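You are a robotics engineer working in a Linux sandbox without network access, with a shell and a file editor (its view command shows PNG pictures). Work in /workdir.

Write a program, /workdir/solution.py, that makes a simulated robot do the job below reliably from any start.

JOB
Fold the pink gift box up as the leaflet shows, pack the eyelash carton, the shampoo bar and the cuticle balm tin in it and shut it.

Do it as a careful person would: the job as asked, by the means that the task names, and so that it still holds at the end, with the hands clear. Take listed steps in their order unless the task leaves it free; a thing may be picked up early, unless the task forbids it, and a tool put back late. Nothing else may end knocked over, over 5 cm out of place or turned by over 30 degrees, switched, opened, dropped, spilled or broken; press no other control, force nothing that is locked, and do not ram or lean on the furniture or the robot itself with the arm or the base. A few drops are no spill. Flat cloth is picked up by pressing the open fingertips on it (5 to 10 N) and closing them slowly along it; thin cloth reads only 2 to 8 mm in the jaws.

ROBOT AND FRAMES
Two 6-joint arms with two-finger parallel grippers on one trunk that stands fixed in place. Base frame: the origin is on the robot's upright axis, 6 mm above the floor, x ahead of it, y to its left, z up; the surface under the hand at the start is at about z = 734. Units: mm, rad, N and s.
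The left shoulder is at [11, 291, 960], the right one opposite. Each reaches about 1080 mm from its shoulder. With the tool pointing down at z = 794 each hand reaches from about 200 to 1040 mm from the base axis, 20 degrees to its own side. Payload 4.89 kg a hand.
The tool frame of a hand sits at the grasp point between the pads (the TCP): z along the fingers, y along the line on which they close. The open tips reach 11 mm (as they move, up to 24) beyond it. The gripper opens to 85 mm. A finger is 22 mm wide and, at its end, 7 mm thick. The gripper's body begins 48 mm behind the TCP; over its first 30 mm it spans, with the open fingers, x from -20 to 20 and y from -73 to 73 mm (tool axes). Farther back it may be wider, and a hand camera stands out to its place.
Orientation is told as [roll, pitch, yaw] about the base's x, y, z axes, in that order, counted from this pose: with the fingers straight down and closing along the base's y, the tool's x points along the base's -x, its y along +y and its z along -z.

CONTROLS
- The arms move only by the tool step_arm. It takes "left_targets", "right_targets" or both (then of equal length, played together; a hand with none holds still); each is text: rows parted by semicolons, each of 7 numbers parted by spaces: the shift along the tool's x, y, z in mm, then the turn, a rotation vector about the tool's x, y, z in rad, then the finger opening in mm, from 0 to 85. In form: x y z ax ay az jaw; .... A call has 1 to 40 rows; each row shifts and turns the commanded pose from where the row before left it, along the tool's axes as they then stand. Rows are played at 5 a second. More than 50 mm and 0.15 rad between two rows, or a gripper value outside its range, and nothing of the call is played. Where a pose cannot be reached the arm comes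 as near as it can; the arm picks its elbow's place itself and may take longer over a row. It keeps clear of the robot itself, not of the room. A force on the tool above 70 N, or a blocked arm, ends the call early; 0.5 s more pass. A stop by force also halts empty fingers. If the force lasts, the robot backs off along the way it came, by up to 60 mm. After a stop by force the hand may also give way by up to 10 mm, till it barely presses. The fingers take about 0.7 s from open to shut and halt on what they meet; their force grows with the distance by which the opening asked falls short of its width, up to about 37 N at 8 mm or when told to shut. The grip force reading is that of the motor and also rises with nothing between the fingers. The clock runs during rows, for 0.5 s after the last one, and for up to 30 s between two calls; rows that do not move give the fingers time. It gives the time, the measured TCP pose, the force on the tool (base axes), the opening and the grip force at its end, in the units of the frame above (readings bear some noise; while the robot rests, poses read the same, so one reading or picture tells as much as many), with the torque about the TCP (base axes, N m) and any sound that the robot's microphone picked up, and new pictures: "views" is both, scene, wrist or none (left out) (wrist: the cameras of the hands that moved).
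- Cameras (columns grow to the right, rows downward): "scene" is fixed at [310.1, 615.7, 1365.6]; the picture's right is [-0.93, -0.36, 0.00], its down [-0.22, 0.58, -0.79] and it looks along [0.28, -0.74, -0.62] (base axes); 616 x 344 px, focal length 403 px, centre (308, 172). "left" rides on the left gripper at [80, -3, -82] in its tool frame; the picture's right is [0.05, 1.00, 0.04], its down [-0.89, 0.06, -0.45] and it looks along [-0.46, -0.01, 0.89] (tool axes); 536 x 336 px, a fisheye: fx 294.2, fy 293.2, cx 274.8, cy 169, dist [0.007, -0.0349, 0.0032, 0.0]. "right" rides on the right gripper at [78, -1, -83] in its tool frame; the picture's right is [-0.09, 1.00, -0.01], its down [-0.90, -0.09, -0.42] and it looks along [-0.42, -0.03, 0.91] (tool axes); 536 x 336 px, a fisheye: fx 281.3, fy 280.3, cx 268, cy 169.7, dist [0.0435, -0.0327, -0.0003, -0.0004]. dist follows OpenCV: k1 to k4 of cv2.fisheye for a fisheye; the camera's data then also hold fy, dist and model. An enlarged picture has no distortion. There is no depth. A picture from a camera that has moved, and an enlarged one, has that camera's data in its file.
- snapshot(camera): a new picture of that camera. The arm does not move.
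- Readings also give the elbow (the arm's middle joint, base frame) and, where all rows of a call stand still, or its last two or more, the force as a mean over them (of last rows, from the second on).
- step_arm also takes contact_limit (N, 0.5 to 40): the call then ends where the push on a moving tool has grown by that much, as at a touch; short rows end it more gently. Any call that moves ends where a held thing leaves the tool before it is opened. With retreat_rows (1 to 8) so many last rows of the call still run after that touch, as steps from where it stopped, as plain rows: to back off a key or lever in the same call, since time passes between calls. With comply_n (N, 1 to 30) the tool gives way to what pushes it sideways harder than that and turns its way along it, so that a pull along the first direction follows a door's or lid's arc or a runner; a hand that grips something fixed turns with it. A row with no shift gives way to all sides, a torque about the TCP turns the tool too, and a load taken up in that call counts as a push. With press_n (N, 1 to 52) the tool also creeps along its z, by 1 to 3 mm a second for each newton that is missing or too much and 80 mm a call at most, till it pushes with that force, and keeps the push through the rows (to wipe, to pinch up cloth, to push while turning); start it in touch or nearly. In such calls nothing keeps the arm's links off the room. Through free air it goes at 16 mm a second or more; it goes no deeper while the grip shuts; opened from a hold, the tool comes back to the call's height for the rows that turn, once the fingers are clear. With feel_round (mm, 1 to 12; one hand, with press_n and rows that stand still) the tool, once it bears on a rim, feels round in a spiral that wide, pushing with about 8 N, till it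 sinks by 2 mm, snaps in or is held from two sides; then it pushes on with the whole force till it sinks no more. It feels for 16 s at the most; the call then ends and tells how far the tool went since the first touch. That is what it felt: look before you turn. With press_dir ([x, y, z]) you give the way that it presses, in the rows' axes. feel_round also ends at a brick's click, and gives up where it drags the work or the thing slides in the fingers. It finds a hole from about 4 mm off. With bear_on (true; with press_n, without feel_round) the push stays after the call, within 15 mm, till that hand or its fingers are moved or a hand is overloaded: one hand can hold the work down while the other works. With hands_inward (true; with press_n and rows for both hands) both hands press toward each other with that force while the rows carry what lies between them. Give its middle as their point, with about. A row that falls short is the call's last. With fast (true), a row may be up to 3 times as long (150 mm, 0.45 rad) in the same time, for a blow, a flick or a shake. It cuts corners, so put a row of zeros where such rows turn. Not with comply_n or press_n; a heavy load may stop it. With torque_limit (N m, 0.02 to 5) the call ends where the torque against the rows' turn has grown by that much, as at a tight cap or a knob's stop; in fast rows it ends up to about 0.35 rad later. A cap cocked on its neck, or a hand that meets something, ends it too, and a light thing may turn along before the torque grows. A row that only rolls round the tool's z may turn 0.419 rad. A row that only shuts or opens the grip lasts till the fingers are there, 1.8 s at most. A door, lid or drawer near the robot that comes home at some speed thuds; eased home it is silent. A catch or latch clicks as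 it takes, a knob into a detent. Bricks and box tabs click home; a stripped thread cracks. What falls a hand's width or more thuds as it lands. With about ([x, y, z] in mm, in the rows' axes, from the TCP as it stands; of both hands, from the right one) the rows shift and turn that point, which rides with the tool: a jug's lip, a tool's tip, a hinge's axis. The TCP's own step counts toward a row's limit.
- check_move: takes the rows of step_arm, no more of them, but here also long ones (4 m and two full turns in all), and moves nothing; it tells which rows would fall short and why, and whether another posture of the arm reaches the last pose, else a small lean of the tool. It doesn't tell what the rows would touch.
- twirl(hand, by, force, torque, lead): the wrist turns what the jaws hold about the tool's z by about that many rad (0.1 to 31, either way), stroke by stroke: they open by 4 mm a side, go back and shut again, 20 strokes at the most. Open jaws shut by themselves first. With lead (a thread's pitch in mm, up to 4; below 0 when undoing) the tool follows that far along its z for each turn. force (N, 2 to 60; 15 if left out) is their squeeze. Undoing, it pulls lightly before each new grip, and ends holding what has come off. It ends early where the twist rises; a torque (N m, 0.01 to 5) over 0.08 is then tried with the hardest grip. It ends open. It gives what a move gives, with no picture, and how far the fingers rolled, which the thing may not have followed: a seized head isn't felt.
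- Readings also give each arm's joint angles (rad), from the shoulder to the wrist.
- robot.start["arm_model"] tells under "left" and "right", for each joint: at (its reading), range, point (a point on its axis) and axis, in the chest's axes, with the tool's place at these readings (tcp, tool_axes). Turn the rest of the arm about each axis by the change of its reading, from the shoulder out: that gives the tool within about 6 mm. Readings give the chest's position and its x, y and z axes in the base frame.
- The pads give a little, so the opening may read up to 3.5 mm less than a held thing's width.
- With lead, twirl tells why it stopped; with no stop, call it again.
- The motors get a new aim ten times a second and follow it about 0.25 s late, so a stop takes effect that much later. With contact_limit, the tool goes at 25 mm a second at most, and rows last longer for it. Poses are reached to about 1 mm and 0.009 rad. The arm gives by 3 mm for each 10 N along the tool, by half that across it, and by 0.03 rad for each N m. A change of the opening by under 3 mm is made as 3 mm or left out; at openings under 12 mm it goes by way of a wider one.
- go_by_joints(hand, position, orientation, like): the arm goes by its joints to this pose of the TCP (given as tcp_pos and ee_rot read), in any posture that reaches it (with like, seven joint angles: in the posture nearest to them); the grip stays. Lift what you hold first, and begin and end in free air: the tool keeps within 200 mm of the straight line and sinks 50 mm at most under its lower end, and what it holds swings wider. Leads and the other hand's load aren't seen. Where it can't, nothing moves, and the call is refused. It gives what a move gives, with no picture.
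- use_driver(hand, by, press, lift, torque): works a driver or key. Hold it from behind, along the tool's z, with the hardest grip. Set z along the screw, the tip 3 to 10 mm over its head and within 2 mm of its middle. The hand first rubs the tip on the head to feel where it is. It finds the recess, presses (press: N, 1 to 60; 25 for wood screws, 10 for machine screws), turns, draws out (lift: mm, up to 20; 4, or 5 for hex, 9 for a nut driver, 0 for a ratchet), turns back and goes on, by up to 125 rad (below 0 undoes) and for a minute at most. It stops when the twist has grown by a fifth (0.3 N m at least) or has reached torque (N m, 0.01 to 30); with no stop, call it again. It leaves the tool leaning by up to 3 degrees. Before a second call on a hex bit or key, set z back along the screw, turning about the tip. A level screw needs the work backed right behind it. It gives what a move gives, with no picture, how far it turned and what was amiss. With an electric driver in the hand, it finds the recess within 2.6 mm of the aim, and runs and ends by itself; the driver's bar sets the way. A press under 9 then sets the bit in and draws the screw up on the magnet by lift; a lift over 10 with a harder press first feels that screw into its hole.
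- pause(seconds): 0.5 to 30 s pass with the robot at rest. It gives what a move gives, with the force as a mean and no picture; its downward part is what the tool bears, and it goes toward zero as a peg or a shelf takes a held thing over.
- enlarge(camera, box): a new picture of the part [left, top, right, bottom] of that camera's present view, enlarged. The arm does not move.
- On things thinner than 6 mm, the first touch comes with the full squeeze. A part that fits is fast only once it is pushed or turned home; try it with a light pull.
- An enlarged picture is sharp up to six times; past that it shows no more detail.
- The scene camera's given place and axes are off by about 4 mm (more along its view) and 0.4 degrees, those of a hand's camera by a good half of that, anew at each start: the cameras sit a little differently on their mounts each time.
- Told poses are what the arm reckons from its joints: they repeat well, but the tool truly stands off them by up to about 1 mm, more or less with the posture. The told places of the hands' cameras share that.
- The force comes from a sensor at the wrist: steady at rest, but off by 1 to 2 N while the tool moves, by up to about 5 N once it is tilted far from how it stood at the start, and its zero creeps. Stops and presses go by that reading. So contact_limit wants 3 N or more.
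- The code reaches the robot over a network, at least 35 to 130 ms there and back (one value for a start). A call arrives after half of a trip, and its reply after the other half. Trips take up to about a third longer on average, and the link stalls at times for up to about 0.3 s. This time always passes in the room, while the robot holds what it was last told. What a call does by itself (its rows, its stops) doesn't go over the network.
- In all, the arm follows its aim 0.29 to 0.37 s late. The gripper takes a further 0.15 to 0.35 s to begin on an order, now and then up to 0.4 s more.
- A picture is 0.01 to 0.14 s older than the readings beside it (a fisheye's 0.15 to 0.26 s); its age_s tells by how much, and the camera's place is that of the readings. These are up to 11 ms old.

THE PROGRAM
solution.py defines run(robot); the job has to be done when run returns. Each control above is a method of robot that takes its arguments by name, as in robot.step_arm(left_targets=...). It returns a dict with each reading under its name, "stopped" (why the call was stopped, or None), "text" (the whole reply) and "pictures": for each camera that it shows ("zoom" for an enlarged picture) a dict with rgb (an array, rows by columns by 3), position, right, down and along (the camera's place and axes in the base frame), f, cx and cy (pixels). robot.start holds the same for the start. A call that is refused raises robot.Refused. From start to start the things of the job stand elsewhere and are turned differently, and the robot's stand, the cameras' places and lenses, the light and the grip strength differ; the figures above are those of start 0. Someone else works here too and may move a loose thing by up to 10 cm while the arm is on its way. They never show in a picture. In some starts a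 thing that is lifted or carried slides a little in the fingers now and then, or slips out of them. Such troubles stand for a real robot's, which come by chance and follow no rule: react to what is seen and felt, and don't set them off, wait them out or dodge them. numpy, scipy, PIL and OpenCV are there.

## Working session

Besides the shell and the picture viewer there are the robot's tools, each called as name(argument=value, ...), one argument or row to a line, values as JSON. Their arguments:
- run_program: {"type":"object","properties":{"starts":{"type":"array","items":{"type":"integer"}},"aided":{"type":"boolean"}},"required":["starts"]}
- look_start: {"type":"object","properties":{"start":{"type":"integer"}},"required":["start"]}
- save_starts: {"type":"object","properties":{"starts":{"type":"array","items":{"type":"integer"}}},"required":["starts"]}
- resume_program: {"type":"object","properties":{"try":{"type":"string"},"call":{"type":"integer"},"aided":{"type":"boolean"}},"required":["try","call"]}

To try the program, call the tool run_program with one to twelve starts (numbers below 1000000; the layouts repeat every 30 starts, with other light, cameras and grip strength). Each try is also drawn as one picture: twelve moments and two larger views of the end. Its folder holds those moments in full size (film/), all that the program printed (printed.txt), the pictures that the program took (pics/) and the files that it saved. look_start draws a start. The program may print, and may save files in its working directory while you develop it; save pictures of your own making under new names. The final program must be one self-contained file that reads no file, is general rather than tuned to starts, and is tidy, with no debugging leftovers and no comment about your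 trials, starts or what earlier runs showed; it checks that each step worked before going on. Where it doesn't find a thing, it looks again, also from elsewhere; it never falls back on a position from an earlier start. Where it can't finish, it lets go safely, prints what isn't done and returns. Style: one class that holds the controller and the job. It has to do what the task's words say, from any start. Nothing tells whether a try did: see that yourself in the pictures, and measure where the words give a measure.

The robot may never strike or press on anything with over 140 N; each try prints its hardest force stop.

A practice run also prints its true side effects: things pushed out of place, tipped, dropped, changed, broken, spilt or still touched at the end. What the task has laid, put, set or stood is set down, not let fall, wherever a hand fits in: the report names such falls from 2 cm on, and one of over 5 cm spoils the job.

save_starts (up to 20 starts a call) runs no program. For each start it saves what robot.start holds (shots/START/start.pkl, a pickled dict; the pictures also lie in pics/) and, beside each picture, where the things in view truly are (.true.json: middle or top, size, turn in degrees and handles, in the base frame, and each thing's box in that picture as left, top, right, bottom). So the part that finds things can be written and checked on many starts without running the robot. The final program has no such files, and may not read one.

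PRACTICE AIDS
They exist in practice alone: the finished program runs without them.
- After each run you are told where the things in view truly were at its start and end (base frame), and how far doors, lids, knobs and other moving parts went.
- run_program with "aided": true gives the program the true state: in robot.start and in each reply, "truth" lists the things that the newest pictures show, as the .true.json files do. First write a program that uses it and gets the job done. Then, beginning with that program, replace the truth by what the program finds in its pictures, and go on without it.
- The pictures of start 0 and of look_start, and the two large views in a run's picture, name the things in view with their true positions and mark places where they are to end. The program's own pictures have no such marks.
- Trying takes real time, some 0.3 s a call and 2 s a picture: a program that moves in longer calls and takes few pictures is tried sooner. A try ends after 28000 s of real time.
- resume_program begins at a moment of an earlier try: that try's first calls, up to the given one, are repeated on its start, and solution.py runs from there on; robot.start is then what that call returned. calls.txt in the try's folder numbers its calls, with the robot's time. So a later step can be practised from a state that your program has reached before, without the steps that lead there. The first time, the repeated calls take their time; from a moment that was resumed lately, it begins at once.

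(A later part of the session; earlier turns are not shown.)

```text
truly, at the end (base frame, mm): pink gift box middle [567.0, 98.0, 749.0], turned -118.0 degrees; eyelash carton middle [569.0, 100.0, 758.0], turned -118.0 degrees; pink gift box inside top [570.0, 96.0, 750.0], turned -118.0 degrees; shampoo bar middle [560.0, 76.0, 775.0], turned 152.0 degrees; cuticle balm tin middle [589.0, 126.0, 773.0], turned 35.0 degrees; pink gift box right wall top middle [525.0, 18.0, 807.0], turned to 92.8 degrees (shut 90.0, open 0.0); pink gift box left wall top middle [609.0, 178.0, 807.0], turned to 93.6 degrees (shut 90.0, open 0.0); pink gift box right front ear middle [498.0, 33.0, 777.0], turned to 89.5 degrees (shut 90.0, open 0.0); pink gift box left front ear middle [582.0, 192.0, 777.0], turned to 89.5 degrees (shut 90.0, open 0.0); pink gift box right outer wall middle [523.0, 16.0, 778.0], turned to 89.5 degrees (shut 90.0, open 0.0); pink gift box left outer wall middle [611.0, 181.0, 778.0], turned to 89.5 degrees (shut 90.0, open 0.0); pink gift box right inner wall middle [526.0, 22.0, 778.0], turned to 86.5 degrees (shut 90.0, open 0.0); pink gift box left inner wall middle [607.0, 175.0, 778.0], turned to 85.7 degrees (shut 90.0, open 0.0); pink gift box left lid wing middle [606.0, 170.0, 784.0], turned to 91.6 degrees (shut 90.0, open 0.0); pink gift box right lid wing middle [530.0, 27.0, 784.0], turned to 94.6 degrees (shut 90.0, open 0.0); pink gift box right back ear middle [551.0, 5.0, 776.0], turned to 89.5 degrees (shut 90.0, open 0.0)
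truly, parts that move: pink gift box left outer wall turns from 90 (shut) to 0 (open) degrees: -0 at the start, -0 to 90.4 on the way, 89.5 at the end; pink gift box left wall top turns from 90 (shut) to 0 (open) degrees: 0 at the start, -0.4 to 99 on the way, 93.6 at the end; pink gift box left front ear turns from 90 (shut) to 0 (open) degrees: -0 at the start, -48 to 152.7 on the way, 89.5 at the end; pink gift box left back ear turns from 90 (shut) to 0 (open) degrees: 0 at the start, -27.9 to 148.5 on the way, 90 at the end; pink gift box left inner wall turns from 90 (shut) to 0 (open) degrees: 0 at the start, 0 to 107.8 on the way, 85.7 at the end; pink gift box front wall turns from 90 (shut) to 0 (open) degrees: 0 at the start, 0 to 151.9 on the way, 89.2 at the end; pink gift box back wall turns from 90 (shut) to 0 (open) degrees: -0 at the start, -0 to 146.9 on the way, 91.1 at the end; pink gift box left lid wing turns from 90 (shut) to 0 (open) degrees: 0 at the start, 0 to 156 on the way, 91.6 at the end
The box is folded, packed and shut.

start 138005: the program ran to its end; ended at 1102 s after 552 calls; force stops 0; side effects: none; picture: runs/083_start138005/film.png
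truly, at the start (base frame, mm): pink gift box middle [569.0, 214.0, 747.0], turned -119.0 degrees; eyelash carton middle [617.0, -183.0, 759.0], turned 100.0 degrees; pink gift box inside top [573.0, 212.0, 748.0], turned -119.0 degrees; shampoo bar middle [646.0, -264.0, 760.0], turned -167.0 degrees; cuticle balm tin middle [660.0, -366.0, 759.0], turned -3.0 degrees; pink gift box back wall middle [643.0, 174.0, 747.0], turned to -0.0 degrees (shut 90.0, open 0.0); pink gift box right back ear middle [587.0, 75.0, 747.0], turned to 0.0 degrees (shut 90.0, open 0.0); pink gift box lid middle [715.0, 135.0, 747.0], turned to -0.0 degrees (shut 90.0, open 0.0); pink gift box right outer wall middle [511.0, 106.0, 747.0], turned to -0.0 degrees (shut 90.0, open 0.0); pink gift box right lid wing middle [666.0, 44.0, 747.0], turned to 0.0 degrees (shut 90.0, open 0.0); pink gift box left back ear middle [696.0, 275.0, 747.0], turned to 0.0 degrees (shut 90.0, open 0.0); pink gift box front wall middle [496.0, 254.0, 747.0], turned to 0.0 degrees (shut 90.0, open 0.0); pink gift box right wall top middle [495.0, 77.0, 747.0], turned to 0.0 degrees (shut 90.0, open 0.0); pink gift box left outer wall middle [628.0, 322.0, 747.0], turned to -0.0 degrees (shut 90.0, open 0.0); pink gift box left lid wing middle [765.0, 226.0, 747.0], turned to 0.0 degrees (shut 90.0, open 0.0); pink gift box right front ear middle [443.0, 154.0, 747.0], turned to -0.0 degrees (shut 90.0, open 0.0)
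truly, at the end (base frame, mm): pink gift box middle [580.0, 213.0, 747.0], turned -117.0 degrees; eyelash carton middle [580.0, 213.0, 757.0], turned 63.0 degrees; pink gift box inside top [584.0, 211.0, 748.0], turned -117.0 degrees; shampoo bar middle [570.0, 189.0, 775.0], turned 151.0 degrees; cuticle balm tin middle [600.0, 238.0, 774.0], turned 20.0 degrees; pink gift box right wall top middle [540.0, 132.0, 806.0], turned to 93.0 degrees (shut 90.0, open 0.0); pink gift box left wall top middle [621.0, 293.0, 806.0], turned to 93.6 degrees (shut 90.0, open 0.0); pink gift box right front ear middle [512.0, 146.0, 775.0], turned to 89.5 degrees (shut 90.0, open 0.0); pink gift box right outer wall middle [538.0, 129.0, 776.0], turned to 89.5 degrees (shut 90.0, open 0.0); pink gift box left front ear middle [594.0, 307.0, 775.0], turned to 89.5 degrees (shut 90.0, open 0.0); pink gift box left outer wall middle [623.0, 296.0, 776.0], turned to 89.5 degrees (shut 90.0, open 0.0); pink gift box right lid wing middle [544.0, 139.0, 782.0], turned to 90.7 degrees (shut 90.0, open 0.0); pink gift box right inner wall middle [541.0, 135.0, 776.0], turned to 86.3 degrees (shut 90.0, open 0.0); pink gift box left lid wing middle [618.0, 285.0, 782.0], turned to 92.2 degrees (shut 90.0, open 0.0); pink gift box left inner wall middle [619.0, 290.0, 776.0], turned to 85.7 degrees (shut 90.0, open 0.0); pink gift box right back ear middle [566.0, 119.0, 774.0], turned to 89.5 degrees (shut 90.0, open 0.0)
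truly, parts that move: pink gift box back wall turns from 90 (shut) to 0 (open) degrees: -0 at the start, -0 to 145.3 on the way, 91 at the end; pink gift box right back ear turns from 90 (shut) to 0 (open) degrees: 0 at the start, -24.7 to 149.6 on the way, 89.5 at the end; pink gift box lid turns from 90 (shut) to 0 (open) degrees: -0 at the start, -49.8 to 91 on the way, 91 at the end; pink gift box right outer wall turns from 90 (shut) to 0 (open) degrees: -0 at the start, -0 to 90.5 on the way, 89.5 at the end; pink gift box right lid wing turns from 90 (shut) to 0 (open) degrees: 0 at the start, 0 to 154 on the way, 90.7 at the end; pink gift box left back ear turns from 90 (shut) to 0 (open) degrees: 0 at the start, -24.7 to 148 on the way, 89.5 at the end; pink gift box front wall turns from 90 (shut) to 0 (open) degrees: 0 at the start, 0 to 147.7 on the way, 89.3 at the end; pink gift box right wall top turns from 90 (shut) to 0 (open) degrees: 0 at the start, -0.1 to 98.6 on the way, 93 at the end
The box is folded, packed and shut.

start 141007: the program ran to its end; ended at 1055 s after 566 calls; force stops 0; side effects: none; picture: runs/083_start141007/film.png
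truly, at the start (base frame, mm): pink gift box middle [696.0, -41.0, 745.0], turned -68.0 degrees; eyelash carton middle [650.0, -319.0, 757.0], turned 119.0 degrees; pink gift box inside top [700.0, -40.0, 746.0], turned -68.0 degrees; shampoo bar middle [625.0, -402.0, 759.0], turned 121.0 degrees; cuticle balm tin middle [592.0, -471.0, 757.0], turned 121.0 degrees; pink gift box front wall middle [619.0, -72.0, 745.0], turned to 0.0 degrees (shut 90.0, open 0.0); pink gift box left front ear middle [577.0, 34.0, 745.0], turned to -0.0 degrees (shut 90.0, open 0.0); pink gift box left outer wall middle [650.0, 73.0, 745.0], turned to -0.0 degrees (shut 90.0, open 0.0); pink gift box left wall top middle [637.0, 103.0, 745.0], turned to 0.0 degrees (shut 90.0, open 0.0); pink gift box back wall middle [773.0, -10.0, 745.0], turned to -0.0 degrees (shut 90.0, open 0.0); pink gift box left back ear middle [729.0, 95.0, 745.0], turned to 0.0 degrees (shut 90.0, open 0.0); pink gift box left inner wall middle [625.0, 133.0, 745.0], turned to 0.0 degrees (shut 90.0, open 0.0); pink gift box right front ear middle [662.0, -177.0, 745.0], turned to -0.0 degrees (shut 90.0, open 0.0); pink gift box right outer wall middle [742.0, -155.0, 745.0], turned to -0.0 degrees (shut 90.0, open 0.0); pink gift box right back ear middle [815.0, -116.0, 745.0], turned to 0.0 degrees (shut 90.0, open 0.0); pink gift box lid middle [849.0, 21.0, 745.0], turned to -0.0 degrees (shut 90.0, open 0.0)
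truly, at the end (base frame, mm): pink gift box middle [711.0, -40.0, 745.0], turned -70.0 degrees; eyelash carton middle [711.0, -43.0, 754.0], turned -71.0 degrees; pink gift box inside top [715.0, -39.0, 746.0], turned -70.0 degrees; shampoo bar middle [718.0, -66.0, 772.0], turned -162.0 degrees; cuticle balm tin middle [702.0, -12.0, 770.0], turned -161.0 degrees; pink gift box left wall top middle [680.0, 45.0, 804.0], turned to 91.3 degrees (shut 90.0, open 0.0); pink gift box right wall top middle [742.0, -125.0, 804.0], turned to 93.6 degrees (shut 90.0, open 0.0); pink gift box left front ear middle [651.0, 34.0, 773.0], turned to 89.5 degrees (shut 90.0, open 0.0); pink gift box left outer wall middle [679.0, 48.0, 775.0], turned to 89.5 degrees (shut 90.0, open 0.0); pink gift box right front ear middle [713.0, -135.0, 773.0], turned to 89.5 degrees (shut 90.0, open 0.0); pink gift box right outer wall middle [743.0, -128.0, 775.0], turned to 89.5 degrees (shut 90.0, open 0.0); pink gift box left inner wall middle [681.0, 41.0, 775.0], turned to 88.0 degrees (shut 90.0, open 0.0); pink gift box left lid wing middle [684.0, 36.0, 781.0], turned to 92.3 degrees (shut 90.0, open 0.0); pink gift box right lid wing middle [739.0, -117.0, 781.0], turned to 91.6 degrees (shut 90.0, open 0.0); pink gift box right inner wall middle [740.0, -121.0, 775.0], turned to 85.7 degrees (shut 90.0, open 0.0); pink gift box left back ear middle [708.0, 55.0, 773.0], turned to 89.5 degrees (shut 90.0, open 0.0)
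truly, parts that move: pink gift box front wall turns from 90 (shut) to 0 (open) degrees: 0 at the start, 0 to 148.6 on the way, 89.3 at the end; pink gift box left front ear turns from 90 (shut) to 0 (open) degrees: -0 at the start, -34.8 to 152.9 on the way, 89.5 at the end; pink gift box left outer wall turns from 90 (shut) to 0 (open) degrees: -0 at the start, -0 to 90.4 on the way, 89.5 at the end; pink gift box left wall top turns from 90 (shut) to 0 (open) degrees: 0 at the start, -0.2 to 98.6 on the way, 91.3 at the end; pink gift box back wall turns from 90 (shut) to 0 (open) degrees: -0 at the start, -0 to 146.1 on the way, 91 at the end; pink gift box left back ear turns from 90 (shut) to 0 (open) degrees: 0 at the start, -26.8 to 149.5 on the way, 89.5 at the end; pink gift box left inner wall turns from 90 (shut) to 0 (open) degrees: 0 at the start, 0 to 108.4 on the way, 88 at the end; pink gift box right front ear turns from 90 (shut) to 0 (open) degrees: -0 at the start, -34.8 to 152.6 on the way, 89.5 at the end
The box is folded, packed and shut.

start 144012: the program ran to its end; ended at 1023 s after 522 calls; force stops 0; side effects: none; picture: runs/083_start144012/film.png
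truly, at the start (base frame, mm): pink gift box middle [670.0, -140.0, 749.0], turned -150.0 degrees; eyelash carton middle [510.0, -405.0, 762.0], turned 48.0 degrees; pink gift box inside top [672.0, -144.0, 751.0], turned -150.0 degrees; shampoo bar middle [603.0, -445.0, 764.0], turned -171.0 degrees; cuticle balm tin middle [625.0, -511.0, 762.0], turned 41.0 degrees; pink gift box front wall middle [628.0, -69.0, 749.0], turned to 0.0 degrees (shut 90.0, open 0.0); pink gift box right front ear middle [530.0, -127.0, 749.0], turned to -0.0 degrees (shut 90.0, open 0.0); gift goods board middle [582.0, -458.0, 751.0], turned 39.0 degrees; pink gift box left front ear middle [727.0, -12.0, 749.0], turned to -0.0 degrees (shut 90.0, open 0.0); pink gift box right outer wall middle [563.0, -202.0, 749.0], turned to -0.0 degrees (shut 90.0, open 0.0); pink gift box right wall top middle [535.0, -219.0, 749.0], turned to 0.0 degrees (shut 90.0, open 0.0); pink gift box right inner wall middle [507.0, -235.0, 749.0], turned to 0.0 degrees (shut 90.0, open 0.0); pink gift box left outer wall middle [776.0, -79.0, 749.0], turned to -0.0 degrees (shut 90.0, open 0.0); pink gift box back wall middle [712.0, -213.0, 749.0], turned to -0.0 degrees (shut 90.0, open 0.0); pink gift box left wall top middle [804.0, -62.0, 749.0], turned to 0.0 degrees (shut 90.0, open 0.0); pink gift box right lid wing middle [664.0, -336.0, 749.0], turned to 0.0 degrees (shut 90.0, open 0.0)
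truly, at the end (base frame, mm): pink gift box middle [673.0, -147.0, 749.0], turned -144.0 degrees; eyelash carton middle [673.0, -147.0, 759.0], turned 36.0 degrees; pink gift box inside top [675.0, -150.0, 751.0], turned -144.0 degrees; shampoo bar middle [655.0, -162.0, 777.0], turned 126.0 degrees; cuticle balm tin middle [704.0, -133.0, 775.0], turned 50.0 degrees; pink gift box right wall top middle [600.0, -200.0, 808.0], turned to 92.7 degrees (shut 90.0, open 0.0); pink gift box left wall top middle [746.0, -94.0, 808.0], turned to 92.1 degrees (shut 90.0, open 0.0); pink gift box right front ear middle [582.0, -175.0, 778.0], turned to 89.5 degrees (shut 90.0, open 0.0); pink gift box left front ear middle [728.0, -70.0, 778.0], turned to 89.5 degrees (shut 90.0, open 0.0); pink gift box right outer wall middle [597.0, -201.0, 779.0], turned to 89.5 degrees (shut 90.0, open 0.0); pink gift box left outer wall middle [749.0, -92.0, 779.0], turned to 89.5 degrees (shut 90.0, open 0.0); pink gift box right inner wall middle [603.0, -197.0, 779.0], turned to 86.6 degrees (shut 90.0, open 0.0); pink gift box right lid wing middle [607.0, -195.0, 784.0], turned to 91.9 degrees (shut 90.0, open 0.0); pink gift box left inner wall middle [743.0, -97.0, 779.0], turned to 87.2 degrees (shut 90.0, open 0.0); pink gift box right back ear middle [617.0, -224.0, 777.0], turned to 89.5 degrees (shut 90.0, open 0.0); pink gift box left back ear middle [764.0, -119.0, 777.0], turned to 89.5 degrees (shut 90.0, open 0.0)
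truly, parts that move: pink gift box front wall turns from 90 (shut) to 0 (open) degrees: 0 at the start, 0 to 148.4 on the way, 89.3 at the end; pink gift box right front ear turns from 90 (shut) to 0 (open) degrees: -0 at the start, -33.8 to 152 on the way, 89.5 at the end; pink gift box left front ear turns from 90 (shut) to 0 (open) degrees: -0 at the start, -33.8 to 151.7 on the way, 89.5 at the end; pink gift box right outer wall turns from 90 (shut) to 0 (open) degrees: -0 at the start, -0.1 to 90.5 on the way, 89.5 at the end; pink gift box right wall top turns from 90 (shut) to 0 (open) degrees: 0 at the start, 0 to 98.3 on the way, 92.7 at the end; pink gift box right inner wall turns from 90 (shut) to 0 (open) degrees: 0 at the start, 0 to 108.2 on the way, 86.6 at the end; pink gift box left outer wall turns from 90 (shut) to 0 (open) degrees: -0 at the start, -0 to 90.5 on the way, 89.5 at the end; pink gift box back wall turns from 90 (shut) to 0 (open) degrees: -0 at the start, -0 to 146.4 on the way, 91.1 at the end
The box is folded, packed and shut.

start 147017: the program ran to its end; ended at 1100 s after 590 calls; force stops 0; side effects: none; picture: runs/083_start147017/film.png
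truly, at the start (base frame, mm): pink gift box middle [568.0, -23.0, 750.0], turned -66.0 degrees; eyelash carton middle [436.0, -352.0, 763.0], turned 92.0 degrees; pink gift box inside top [572.0, -21.0, 751.0], turned -66.0 degrees; shampoo bar middle [534.0, -346.0, 764.0], turned -124.0 degrees; cuticle balm tin middle [615.0, -328.0, 763.0], turned 25.0 degrees; pink gift box left outer wall middle [517.0, 89.0, 750.0], turned to -0.0 degrees (shut 90.0, open 0.0); pink gift box left back ear middle [596.0, 115.0, 750.0], turned to 0.0 degrees (shut 90.0, open 0.0); pink gift box back wall middle [645.0, 12.0, 750.0], turned to -0.0 degrees (shut 90.0, open 0.0); pink gift box left wall top middle [504.0, 119.0, 750.0], turned to 0.0 degrees (shut 90.0, open 0.0); pink gift box left front ear middle [447.0, 47.0, 750.0], turned to -0.0 degrees (shut 90.0, open 0.0); pink gift box front wall middle [493.0, -57.0, 750.0], turned to 0.0 degrees (shut 90.0, open 0.0); gift goods board middle [526.0, -338.0, 751.0], turned 87.0 degrees; pink gift box left inner wall middle [490.0, 148.0, 750.0], turned to 0.0 degrees (shut 90.0, open 0.0); pink gift box left lid wing middle [676.0, 140.0, 750.0], turned to 0.0 degrees (shut 90.0, open 0.0); pink gift box lid middle [719.0, 46.0, 750.0], turned to -0.0 degrees (shut 90.0, open 0.0); pink gift box right outer wall middle [619.0, -135.0, 750.0], turned to -0.0 degrees (shut 90.0, open 0.0)
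truly, at the end (base frame, mm): pink gift box middle [579.0, -16.0, 750.0], turned -65.0 degrees; eyelash carton middle [581.0, -17.0, 760.0], turned -65.0 degrees; pink gift box inside top [583.0, -15.0, 751.0], turned -65.0 degrees; shampoo bar middle [593.0, -40.0, 779.0], turned -158.0 degrees; cuticle balm tin middle [571.0, 16.0, 777.0], turned 96.0 degrees; pink gift box left wall top middle [541.0, 65.0, 809.0], turned to 92.7 degrees (shut 90.0, open 0.0); pink gift box right wall top middle [618.0, -98.0, 809.0], turned to 93.6 degrees (shut 90.0, open 0.0); pink gift box left front ear middle [513.0, 52.0, 778.0], turned to 89.5 degrees (shut 90.0, open 0.0); pink gift box right front ear middle [591.0, -111.0, 778.0], turned to 89.5 degrees (shut 90.0, open 0.0); pink gift box left outer wall middle [539.0, 68.0, 780.0], turned to 89.5 degrees (shut 90.0, open 0.0); pink gift box right outer wall middle [620.0, -101.0, 780.0], turned to 89.5 degrees (shut 90.0, open 0.0); pink gift box left inner wall middle [542.0, 62.0, 780.0], turned to 86.6 degrees (shut 90.0, open 0.0); pink gift box left lid wing middle [545.0, 58.0, 785.0], turned to 91.9 degrees (shut 90.0, open 0.0); pink gift box right inner wall middle [617.0, -94.0, 780.0], turned to 85.7 degrees (shut 90.0, open 0.0); pink gift box right lid wing middle [615.0, -89.0, 785.0], turned to 93.1 degrees (shut 90.0, open 0.0); pink gift box left back ear middle [568.0, 78.0, 778.0], turned to 89.5 degrees (shut 90.0, open 0.0)
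truly, parts that move: pink gift box left outer wall turns from 90 (shut) to 0 (open) degrees: -0 at the start, -0 to 90.5 on the way, 89.5 at the end; pink gift box left back ear turns from 90 (shut) to 0 (open) degrees: 0 at the start, -27.9 to 149.2 on the way, 89.5 at the end; pink gift box back wall turns from 90 (shut) to 0 (open) degrees: -0 at the start, -0 to 146.5 on the way, 91.1 at the end; pink gift box left wall top turns from 90 (shut) to 0 (open) degrees: 0 at the start, -0.3 to 99 on the way, 92.7 at the end; pink gift box left front ear turns from 90 (shut) to 0 (open) degrees: -0 at the start, -42.9 to 152.7 on the way, 89.5 at the end; pink gift box front wall turns from 90 (shut) to 0 (open) degrees: 0 at the start, 0 to 150.5 on the way, 89.3 at the end; pink gift box left inner wall turns from 90 (shut) to 0 (open) degrees: 0 at the start, 0 to 111 on the way, 86.6 at the end; pink gift box left lid wing turns from 90 (shut) to 0 (open) degrees: 0 at the start, -0.4 to 155.7 on the way, 91.9 at the end
The box is folded, packed and shut.

start 150021: the program ran to its end; ended at 1084 s after 582 calls; force stops 0; side effects: none; picture: runs/083_start150021/film.png
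truly, at the start (base frame, mm): pink gift box middle [588.0, 122.0, 735.0], turned -39.0 degrees; eyelash carton middle [871.0, -246.0, 747.0], turned 70.0 degrees; pink gift box inside top [591.0, 125.0, 737.0], turned -39.0 degrees; shampoo bar middle [790.0, -224.0, 749.0], turned 102.0 degrees; cuticle balm tin middle [691.0, -174.0, 749.0], turned -2.0 degrees; pink gift box front wall middle [536.0, 57.0, 735.0], turned to 0.0 degrees (shut 90.0, open 0.0); pink gift box left outer wall middle [493.0, 200.0, 735.0], turned to -0.0 degrees (shut 90.0, open 0.0); pink gift box left front ear middle [448.0, 130.0, 735.0], turned to -0.0 degrees (shut 90.0, open 0.0); pink gift box back wall middle [641.0, 186.0, 735.0], turned to -0.0 degrees (shut 90.0, open 0.0); pink gift box left wall top middle [468.0, 220.0, 735.0], turned to -0.0 degrees (shut 90.0, open 0.0); pink gift box left back ear middle [552.0, 257.0, 735.0], turned to 0.0 degrees (shut 90.0, open 0.0); pink gift box left inner wall middle [443.0, 241.0, 735.0], turned to -0.0 degrees (shut 90.0, open 0.0); pink gift box right outer wall middle [683.0, 44.0, 735.0], turned to -0.0 degrees (shut 90.0, open 0.0); pink gift box right front ear middle [624.0, -14.0, 735.0], turned to -0.0 degrees (shut 90.0, open 0.0); pink gift box right back ear middle [728.0, 113.0, 735.0], turned to 0.0 degrees (shut 90.0, open 0.0); pink gift box lid middle [693.0, 250.0, 735.0], turned to -0.0 degrees (shut 90.0, open 0.0)
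truly, at the end (base frame, mm): pink gift box middle [671.0, 116.0, 735.0], turned -44.0 degrees; eyelash carton middle [673.0, 114.0, 744.0], turned 136.0 degrees; pink gift box inside top [673.0, 119.0, 737.0], turned -44.0 degrees; shampoo bar middle [689.0, 98.0, 761.0], turned 44.0 degrees; cuticle balm tin middle [652.0, 137.0, 760.0], turned 78.0 degrees; pink gift box left wall top middle [606.0, 178.0, 794.0], turned to 92.7 degrees (shut 90.0, open 0.0); pink gift box right wall top middle [736.0, 53.0, 794.0], turned to 93.2 degrees (shut 90.0, open 0.0); pink gift box left front ear middle [584.0, 156.0, 764.0], turned to 89.5 degrees (shut 90.0, open 0.0); pink gift box right front ear middle [715.0, 31.0, 764.0], turned to 89.5 degrees (shut 90.0, open 0.0); pink gift box left outer wall middle [603.0, 180.0, 765.0], turned to 89.5 degrees (shut 90.0, open 0.0); pink gift box right outer wall middle [738.0, 51.0, 765.0], turned to 89.5 degrees (shut 90.0, open 0.0); pink gift box left lid wing middle [612.0, 173.0, 770.0], turned to 91.0 degrees (shut 90.0, open 0.0); pink gift box left inner wall middle [608.0, 175.0, 765.0], turned to 86.6 degrees (shut 90.0, open 0.0); pink gift box right inner wall middle [733.0, 56.0, 765.0], turned to 86.1 degrees (shut 90.0, open 0.0); pink gift box right lid wing middle [730.0, 60.0, 770.0], turned to 93.0 degrees (shut 90.0, open 0.0); pink gift box left back ear middle [626.0, 200.0, 763.0], turned to 89.5 degrees (shut 90.0, open 0.0)
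truly, parts that move: pink gift box front wall turns from 90 (shut) to 0 (open) degrees: 0 at the start, 0 to 146.8 on the way, 89.3 at the end; pink gift box left outer wall turns from 90 (shut) to 0 (open) degrees: -0 at the start, -0 to 90.4 on the way, 89.5 at the end; pink gift box left front ear turns from 90 (shut) to 0 (open) degrees: -0 at the start, -27.9 to 150.8 on the way, 89.5 at the end; pink gift box back wall turns from 90 (shut) to 0 (open) degrees: -0 at the start, -0 to 146.2 on the way, 91.1 at the end; pink gift box left wall top turns from 90 (shut) to 0 (open) degrees: -0 at the start, -0.3 to 98.6 on the way, 92.7 at the end; pink gift box left back ear turns from 90 (shut) to 0 (open) degrees: 0 at the start, -27.3 to 147.1 on the way, 89.5 at the end; pink gift box left inner wall turns from 90 (shut) to 0 (open) degrees: -0 at the start, -0 to 108.7 on the way, 86.6 at the end; pink gift box right outer wall turns from 90 (shut) to 0 (open) degrees: -0 at the start, -0 to 90.6 on the way, 89.5 at the end
The box is folded, packed and shut.

start 153028: the program ran to its end; ended at 1028 s after 549 calls; force stops 0; side effects: none; picture: runs/083_start153028/film.png
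truly, at the start (base frame, mm): pink gift box middle [722.0, 281.0, 747.0], turned -87.0 degrees; eyelash carton middle [769.0, -182.0, 759.0], turned -27.0 degrees; pink gift box inside top [726.0, 281.0, 749.0], turned -87.0 degrees; shampoo bar middle [821.0, -122.0, 761.0], turned -173.0 degrees; cuticle balm tin middle [880.0, -56.0, 760.0], turned -49.0 degrees; pink gift box front wall middle [638.0, 277.0, 747.0], turned to 0.0 degrees (shut 90.0, open 0.0); gift goods board middle [812.0, -119.0, 749.0], turned 137.0 degrees; pink gift box left front ear middle [634.0, 390.0, 747.0], turned to -0.0 degrees (shut 90.0, open 0.0); pink gift box right front ear middle [645.0, 163.0, 747.0], turned to -0.0 degrees (shut 90.0, open 0.0); pink gift box left outer wall middle [716.0, 403.0, 747.0], turned to -0.0 degrees (shut 90.0, open 0.0); pink gift box right outer wall middle [727.0, 158.0, 747.0], turned to -0.0 degrees (shut 90.0, open 0.0); pink gift box left wall top middle [714.0, 436.0, 747.0], turned to 0.0 degrees (shut 90.0, open 0.0); pink gift box right inner wall middle [731.0, 93.0, 747.0], turned to 0.0 degrees (shut 90.0, open 0.0); pink gift box right wall top middle [729.0, 125.0, 747.0], turned to 0.0 degrees (shut 90.0, open 0.0); pink gift box left inner wall middle [712.0, 469.0, 747.0], turned to 0.0 degrees (shut 90.0, open 0.0)
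truly, at the end (base frame, mm): pink gift box middle [731.0, 282.0, 747.0], turned -89.0 degrees; eyelash carton middle [742.0, 291.0, 756.0], turned 90.0 degrees; pink gift box inside top [735.0, 282.0, 749.0], turned -89.0 degrees; shampoo bar middle [734.0, 258.0, 774.0], turned 179.0 degrees; pink gift box left wall top middle [729.0, 372.0, 806.0], turned to 93.6 degrees (shut 90.0, open 0.0); pink gift box right wall top middle [732.0, 192.0, 806.0], turned to 93.2 degrees (shut 90.0, open 0.0); pink gift box left front ear middle [699.0, 372.0, 776.0], turned to 89.5 degrees (shut 90.0, open 0.0); pink gift box left outer wall middle [729.0, 376.0, 777.0], turned to 89.5 degrees (shut 90.0, open 0.0); pink gift box right front ear middle [701.0, 192.0, 776.0], turned to 89.5 degrees (shut 90.0, open 0.0); pink gift box right outer wall middle [732.0, 189.0, 777.0], turned to 89.5 degrees (shut 90.0, open 0.0); pink gift box left inner wall middle [729.0, 369.0, 777.0], turned to 85.7 degrees (shut 90.0, open 0.0); pink gift box left lid wing middle [730.0, 364.0, 782.0], turned to 91.7 degrees (shut 90.0, open 0.0); pink gift box right inner wall middle [732.0, 196.0, 777.0], turned to 86.1 degrees (shut 90.0, open 0.0); pink gift box right lid wing middle [733.0, 202.0, 782.0], turned to 93.2 degrees (shut 90.0, open 0.0); pink gift box left back ear middle [759.0, 373.0, 775.0], turned to 89.5 degrees (shut 90.0, open 0.0); pink gift box right back ear middle [762.0, 193.0, 775.0], turned to 89.5 degrees (shut 90.0, open 0.0)
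truly, parts that move: pink gift box front wall turns from 90 (shut) to 0 (open) degrees: 0 at the start, 0 to 151 on the way, 89.4 at the end; pink gift box left front ear turns from 90 (shut) to 0 (open) degrees: -0 at the start, -45 to 151.5 on the way, 89.5 at the end; pink gift box right front ear turns from 90 (shut) to 0 (open) degrees: -0 at the start, -45 to 151.6 on the way, 89.5 at the end; pink gift box left outer wall turns from 90 (shut) to 0 (open) degrees: -0 at the start, -0 to 90.6 on the way, 89.5 at the end; pink gift box right outer wall turns from 90 (shut) to 0 (open) degrees: -0 at the start, -0 to 90.5 on the way, 89.5 at the end; pink gift box left wall top turns from 90 (shut) to 0 (open) degrees: 0 at the start, -0.2 to 98.3 on the way, 93.6 at the end; pink gift box right inner wall turns from 90 (shut) to 0 (open) degrees: 0 at the start, 0 to 110.2 on the way, 86.1 at the end; pink gift box right wall top turns from 90 (shut) to 0 (open) degrees: 0 at the start, -0.3 to 99 on the way, 93.2 at the end
The box is folded, packed and shut.
```

View /workdir/runs/083_start153028/film.png

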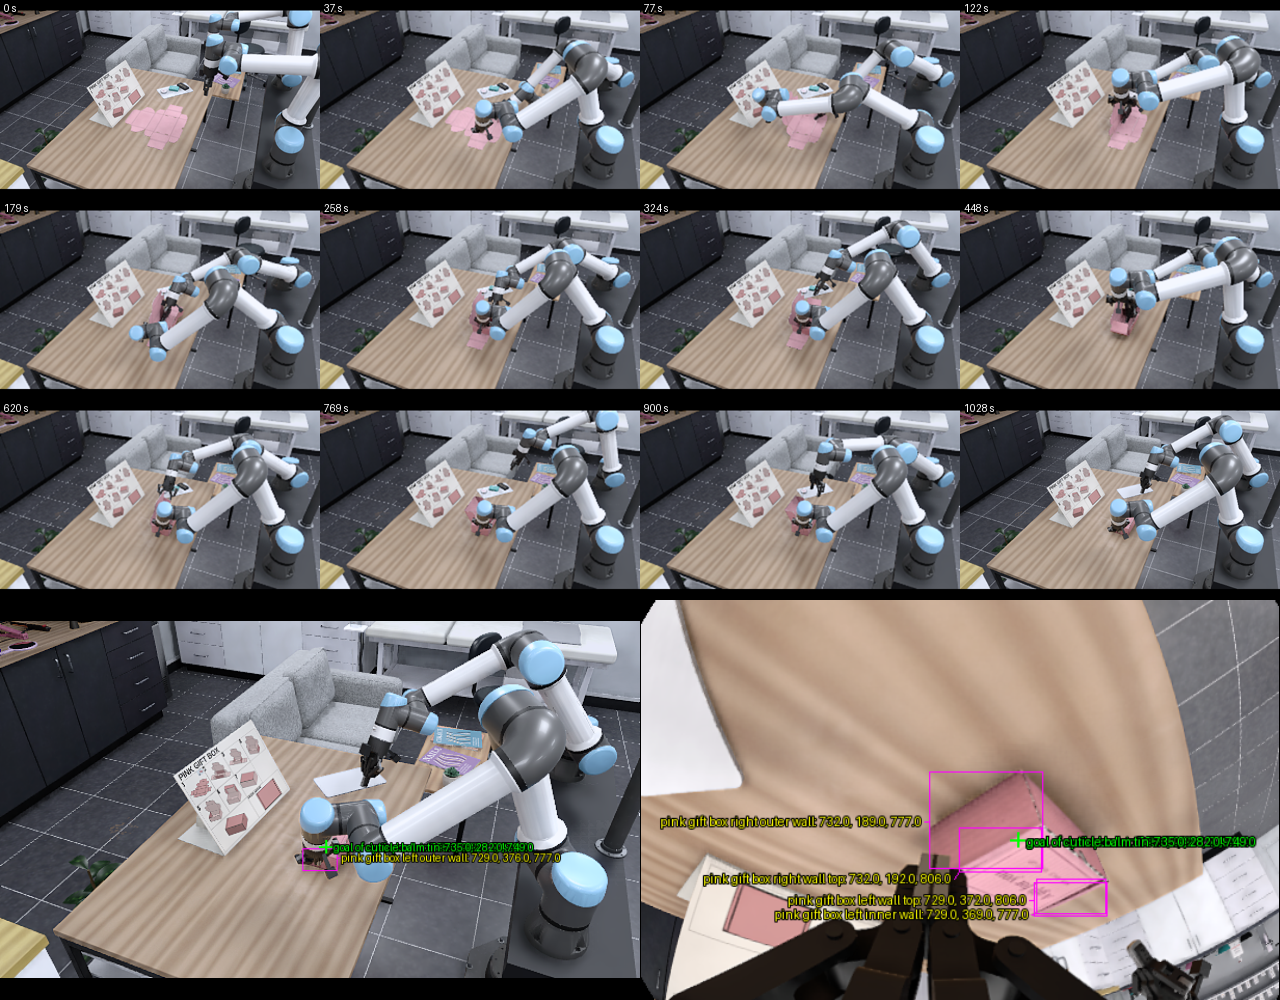

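```bash
cd /workdir/runs/083_start153028 && ls; ls pics | tail -40; ls film; cat printed.txt; tail -90 calls.txt | awk '{printf "%s ",$0; if(NR%5==0)print ""}'
```

```text
calls.txt
film
film.png
pics
printed.txt
solution.py
500_zoom.json
500_zoom.png
503_zoom.json
503_zoom.png
512_zoom.json
512_zoom.png
521_zoom.json
521_zoom.png
525_zoom.json
525_zoom.png
528_zoom.json
528_zoom.png
531_zoom.json
531_zoom.png
535_zoom.json
535_zoom.png
538_zoom.json
538_zoom.png
541_zoom.json
541_zoom.png
544_zoom.json
544_zoom.png
553_zoom.json
553_zoom.png
563_zoom.json
563_zoom.png
566_zoom.json
566_zoom.png
569_zoom.json
569_zoom.png
572_zoom.json
572_zoom.png
581_zoom.json
581_zoom.png
584_zoom.json
584_zoom.png
598_zoom.json
598_zoom.png
601_zoom.json
601_zoom.png
00_0s.png
01_37s.png
02_77s.png
03_122s.png
04_179s.png
05_258s.png
06_324s.png
07_448s.png
08_620s.png
09_769s.png
10_900s.png
11_1028s.png
The box is folded, packed and shut.
460 882.8 s enlarge 461 886.0 s step_arm 462 889.6 s step_arm 463 890.5 s step_arm 464 891.9 s step_arm 
465 893.2 s step_arm 466 895.5 s step_arm 467 897.4 s step_arm 468 898.4 s pause 469 898.5 s enlarge 
470 899.4 s step_arm 471 900.5 s pause 472 900.5 s enlarge 473 901.9 s step_arm 474 903.0 s pause 
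475 903.2 s enlarge 476 905.3 s step_arm 477 906.3 s pause 478 906.4 s enlarge 479 908.2 s step_arm 
480 910.7 s step_arm 481 911.8 s pause 482 911.8 s enlarge 483 914.8 s step_arm 484 915.8 s pause 
485 915.9 s enlarge 486 918.5 s step_arm 487 919.6 s pause 488 919.6 s enlarge 489 921.9 s step_arm 
490 923.0 s pause 491 923.0 s enlarge 492 924.5 s step_arm 493 927.8 s step_arm 494 928.7 s step_arm 
495 929.6 s step_arm 496 931.8 s step_arm 497 933.1 s step_arm 498 936.4 s step_arm 499 937.4 s pause 
500 937.5 s enlarge 501 941.0 s step_arm 502 944.5 s step_arm 503 945.5 s step_arm 504 946.8 s step_arm 
505 948.1 s step_arm 506 950.2 s step_arm 507 952.0 s step_arm 508 953.1 s pause 509 953.1 s enlarge 
510 954.1 s step_arm 511 955.1 s pause 512 955.2 s enlarge 513 956.5 s step_arm 514 957.6 s pause 
515 957.6 s enlarge 516 959.7 s step_arm 517 960.8 s pause 518 960.8 s enlarge 519 962.6 s step_arm 
520 965.4 s step_arm 521 968.8 s step_arm 522 970.3 s step_arm 523 971.2 s step_arm 524 972.2 s step_arm 
525 975.0 s step_arm 526 976.1 s pause 527 976.1 s enlarge 528 978.3 s step_arm 529 979.3 s pause 
530 979.4 s enlarge 531 982.4 s step_arm 532 985.7 s step_arm 533 989.4 s step_arm 534 993.9 s step_arm 
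535 997.8 s step_arm 536 1001.0 s step_arm 537 1002.8 s step_arm 538 1005.7 s step_arm 539 1012.2 s pause 
540 1014.3 s step_arm 541 1017.1 s step_arm 542 1018.2 s pause 543 1018.2 s enlarge 544 1020.3 s step_arm 
545 1021.4 s pause 546 1021.4 s enlarge 547 1024.6 s step_arm 548 1027.3 s step_arm 549 1028.2 s step_arm 
```

```bash
cd /workdir && python3 - <<'P'
import glob
from PIL import Image, ImageDraw
runs=sorted(glob.glob('runs/083_start*'))
W=300
for part in (0,1):
    sheet=Image.new('RGB',(W*6,W*3))
    for i,r in enumerate(runs[part*6:part*6+6]):
        p=sorted(glob.glob(r+'/pics/*_zoom.png'))
        # the last 2: shut box; before: inspections, then the two looks into the box
        for j,k in enumerate((-7,-2,-1)):
            im=Image.open(p[k]).convert('RGB');w,h=im.size
            im=im.crop((w*.15,h*.15,w*.85,h*.85)).resize((W,W))
            ImageDraw.Draw(im).text((4,4),r[-6:]+' '+p[k][-12:-9],fill=(255,255,0))
            sheet.paste(im,(i*W,j*W))
    sheet.save('/tmp/end083_%d.png'%part)
P
```

```text
(no output)
```

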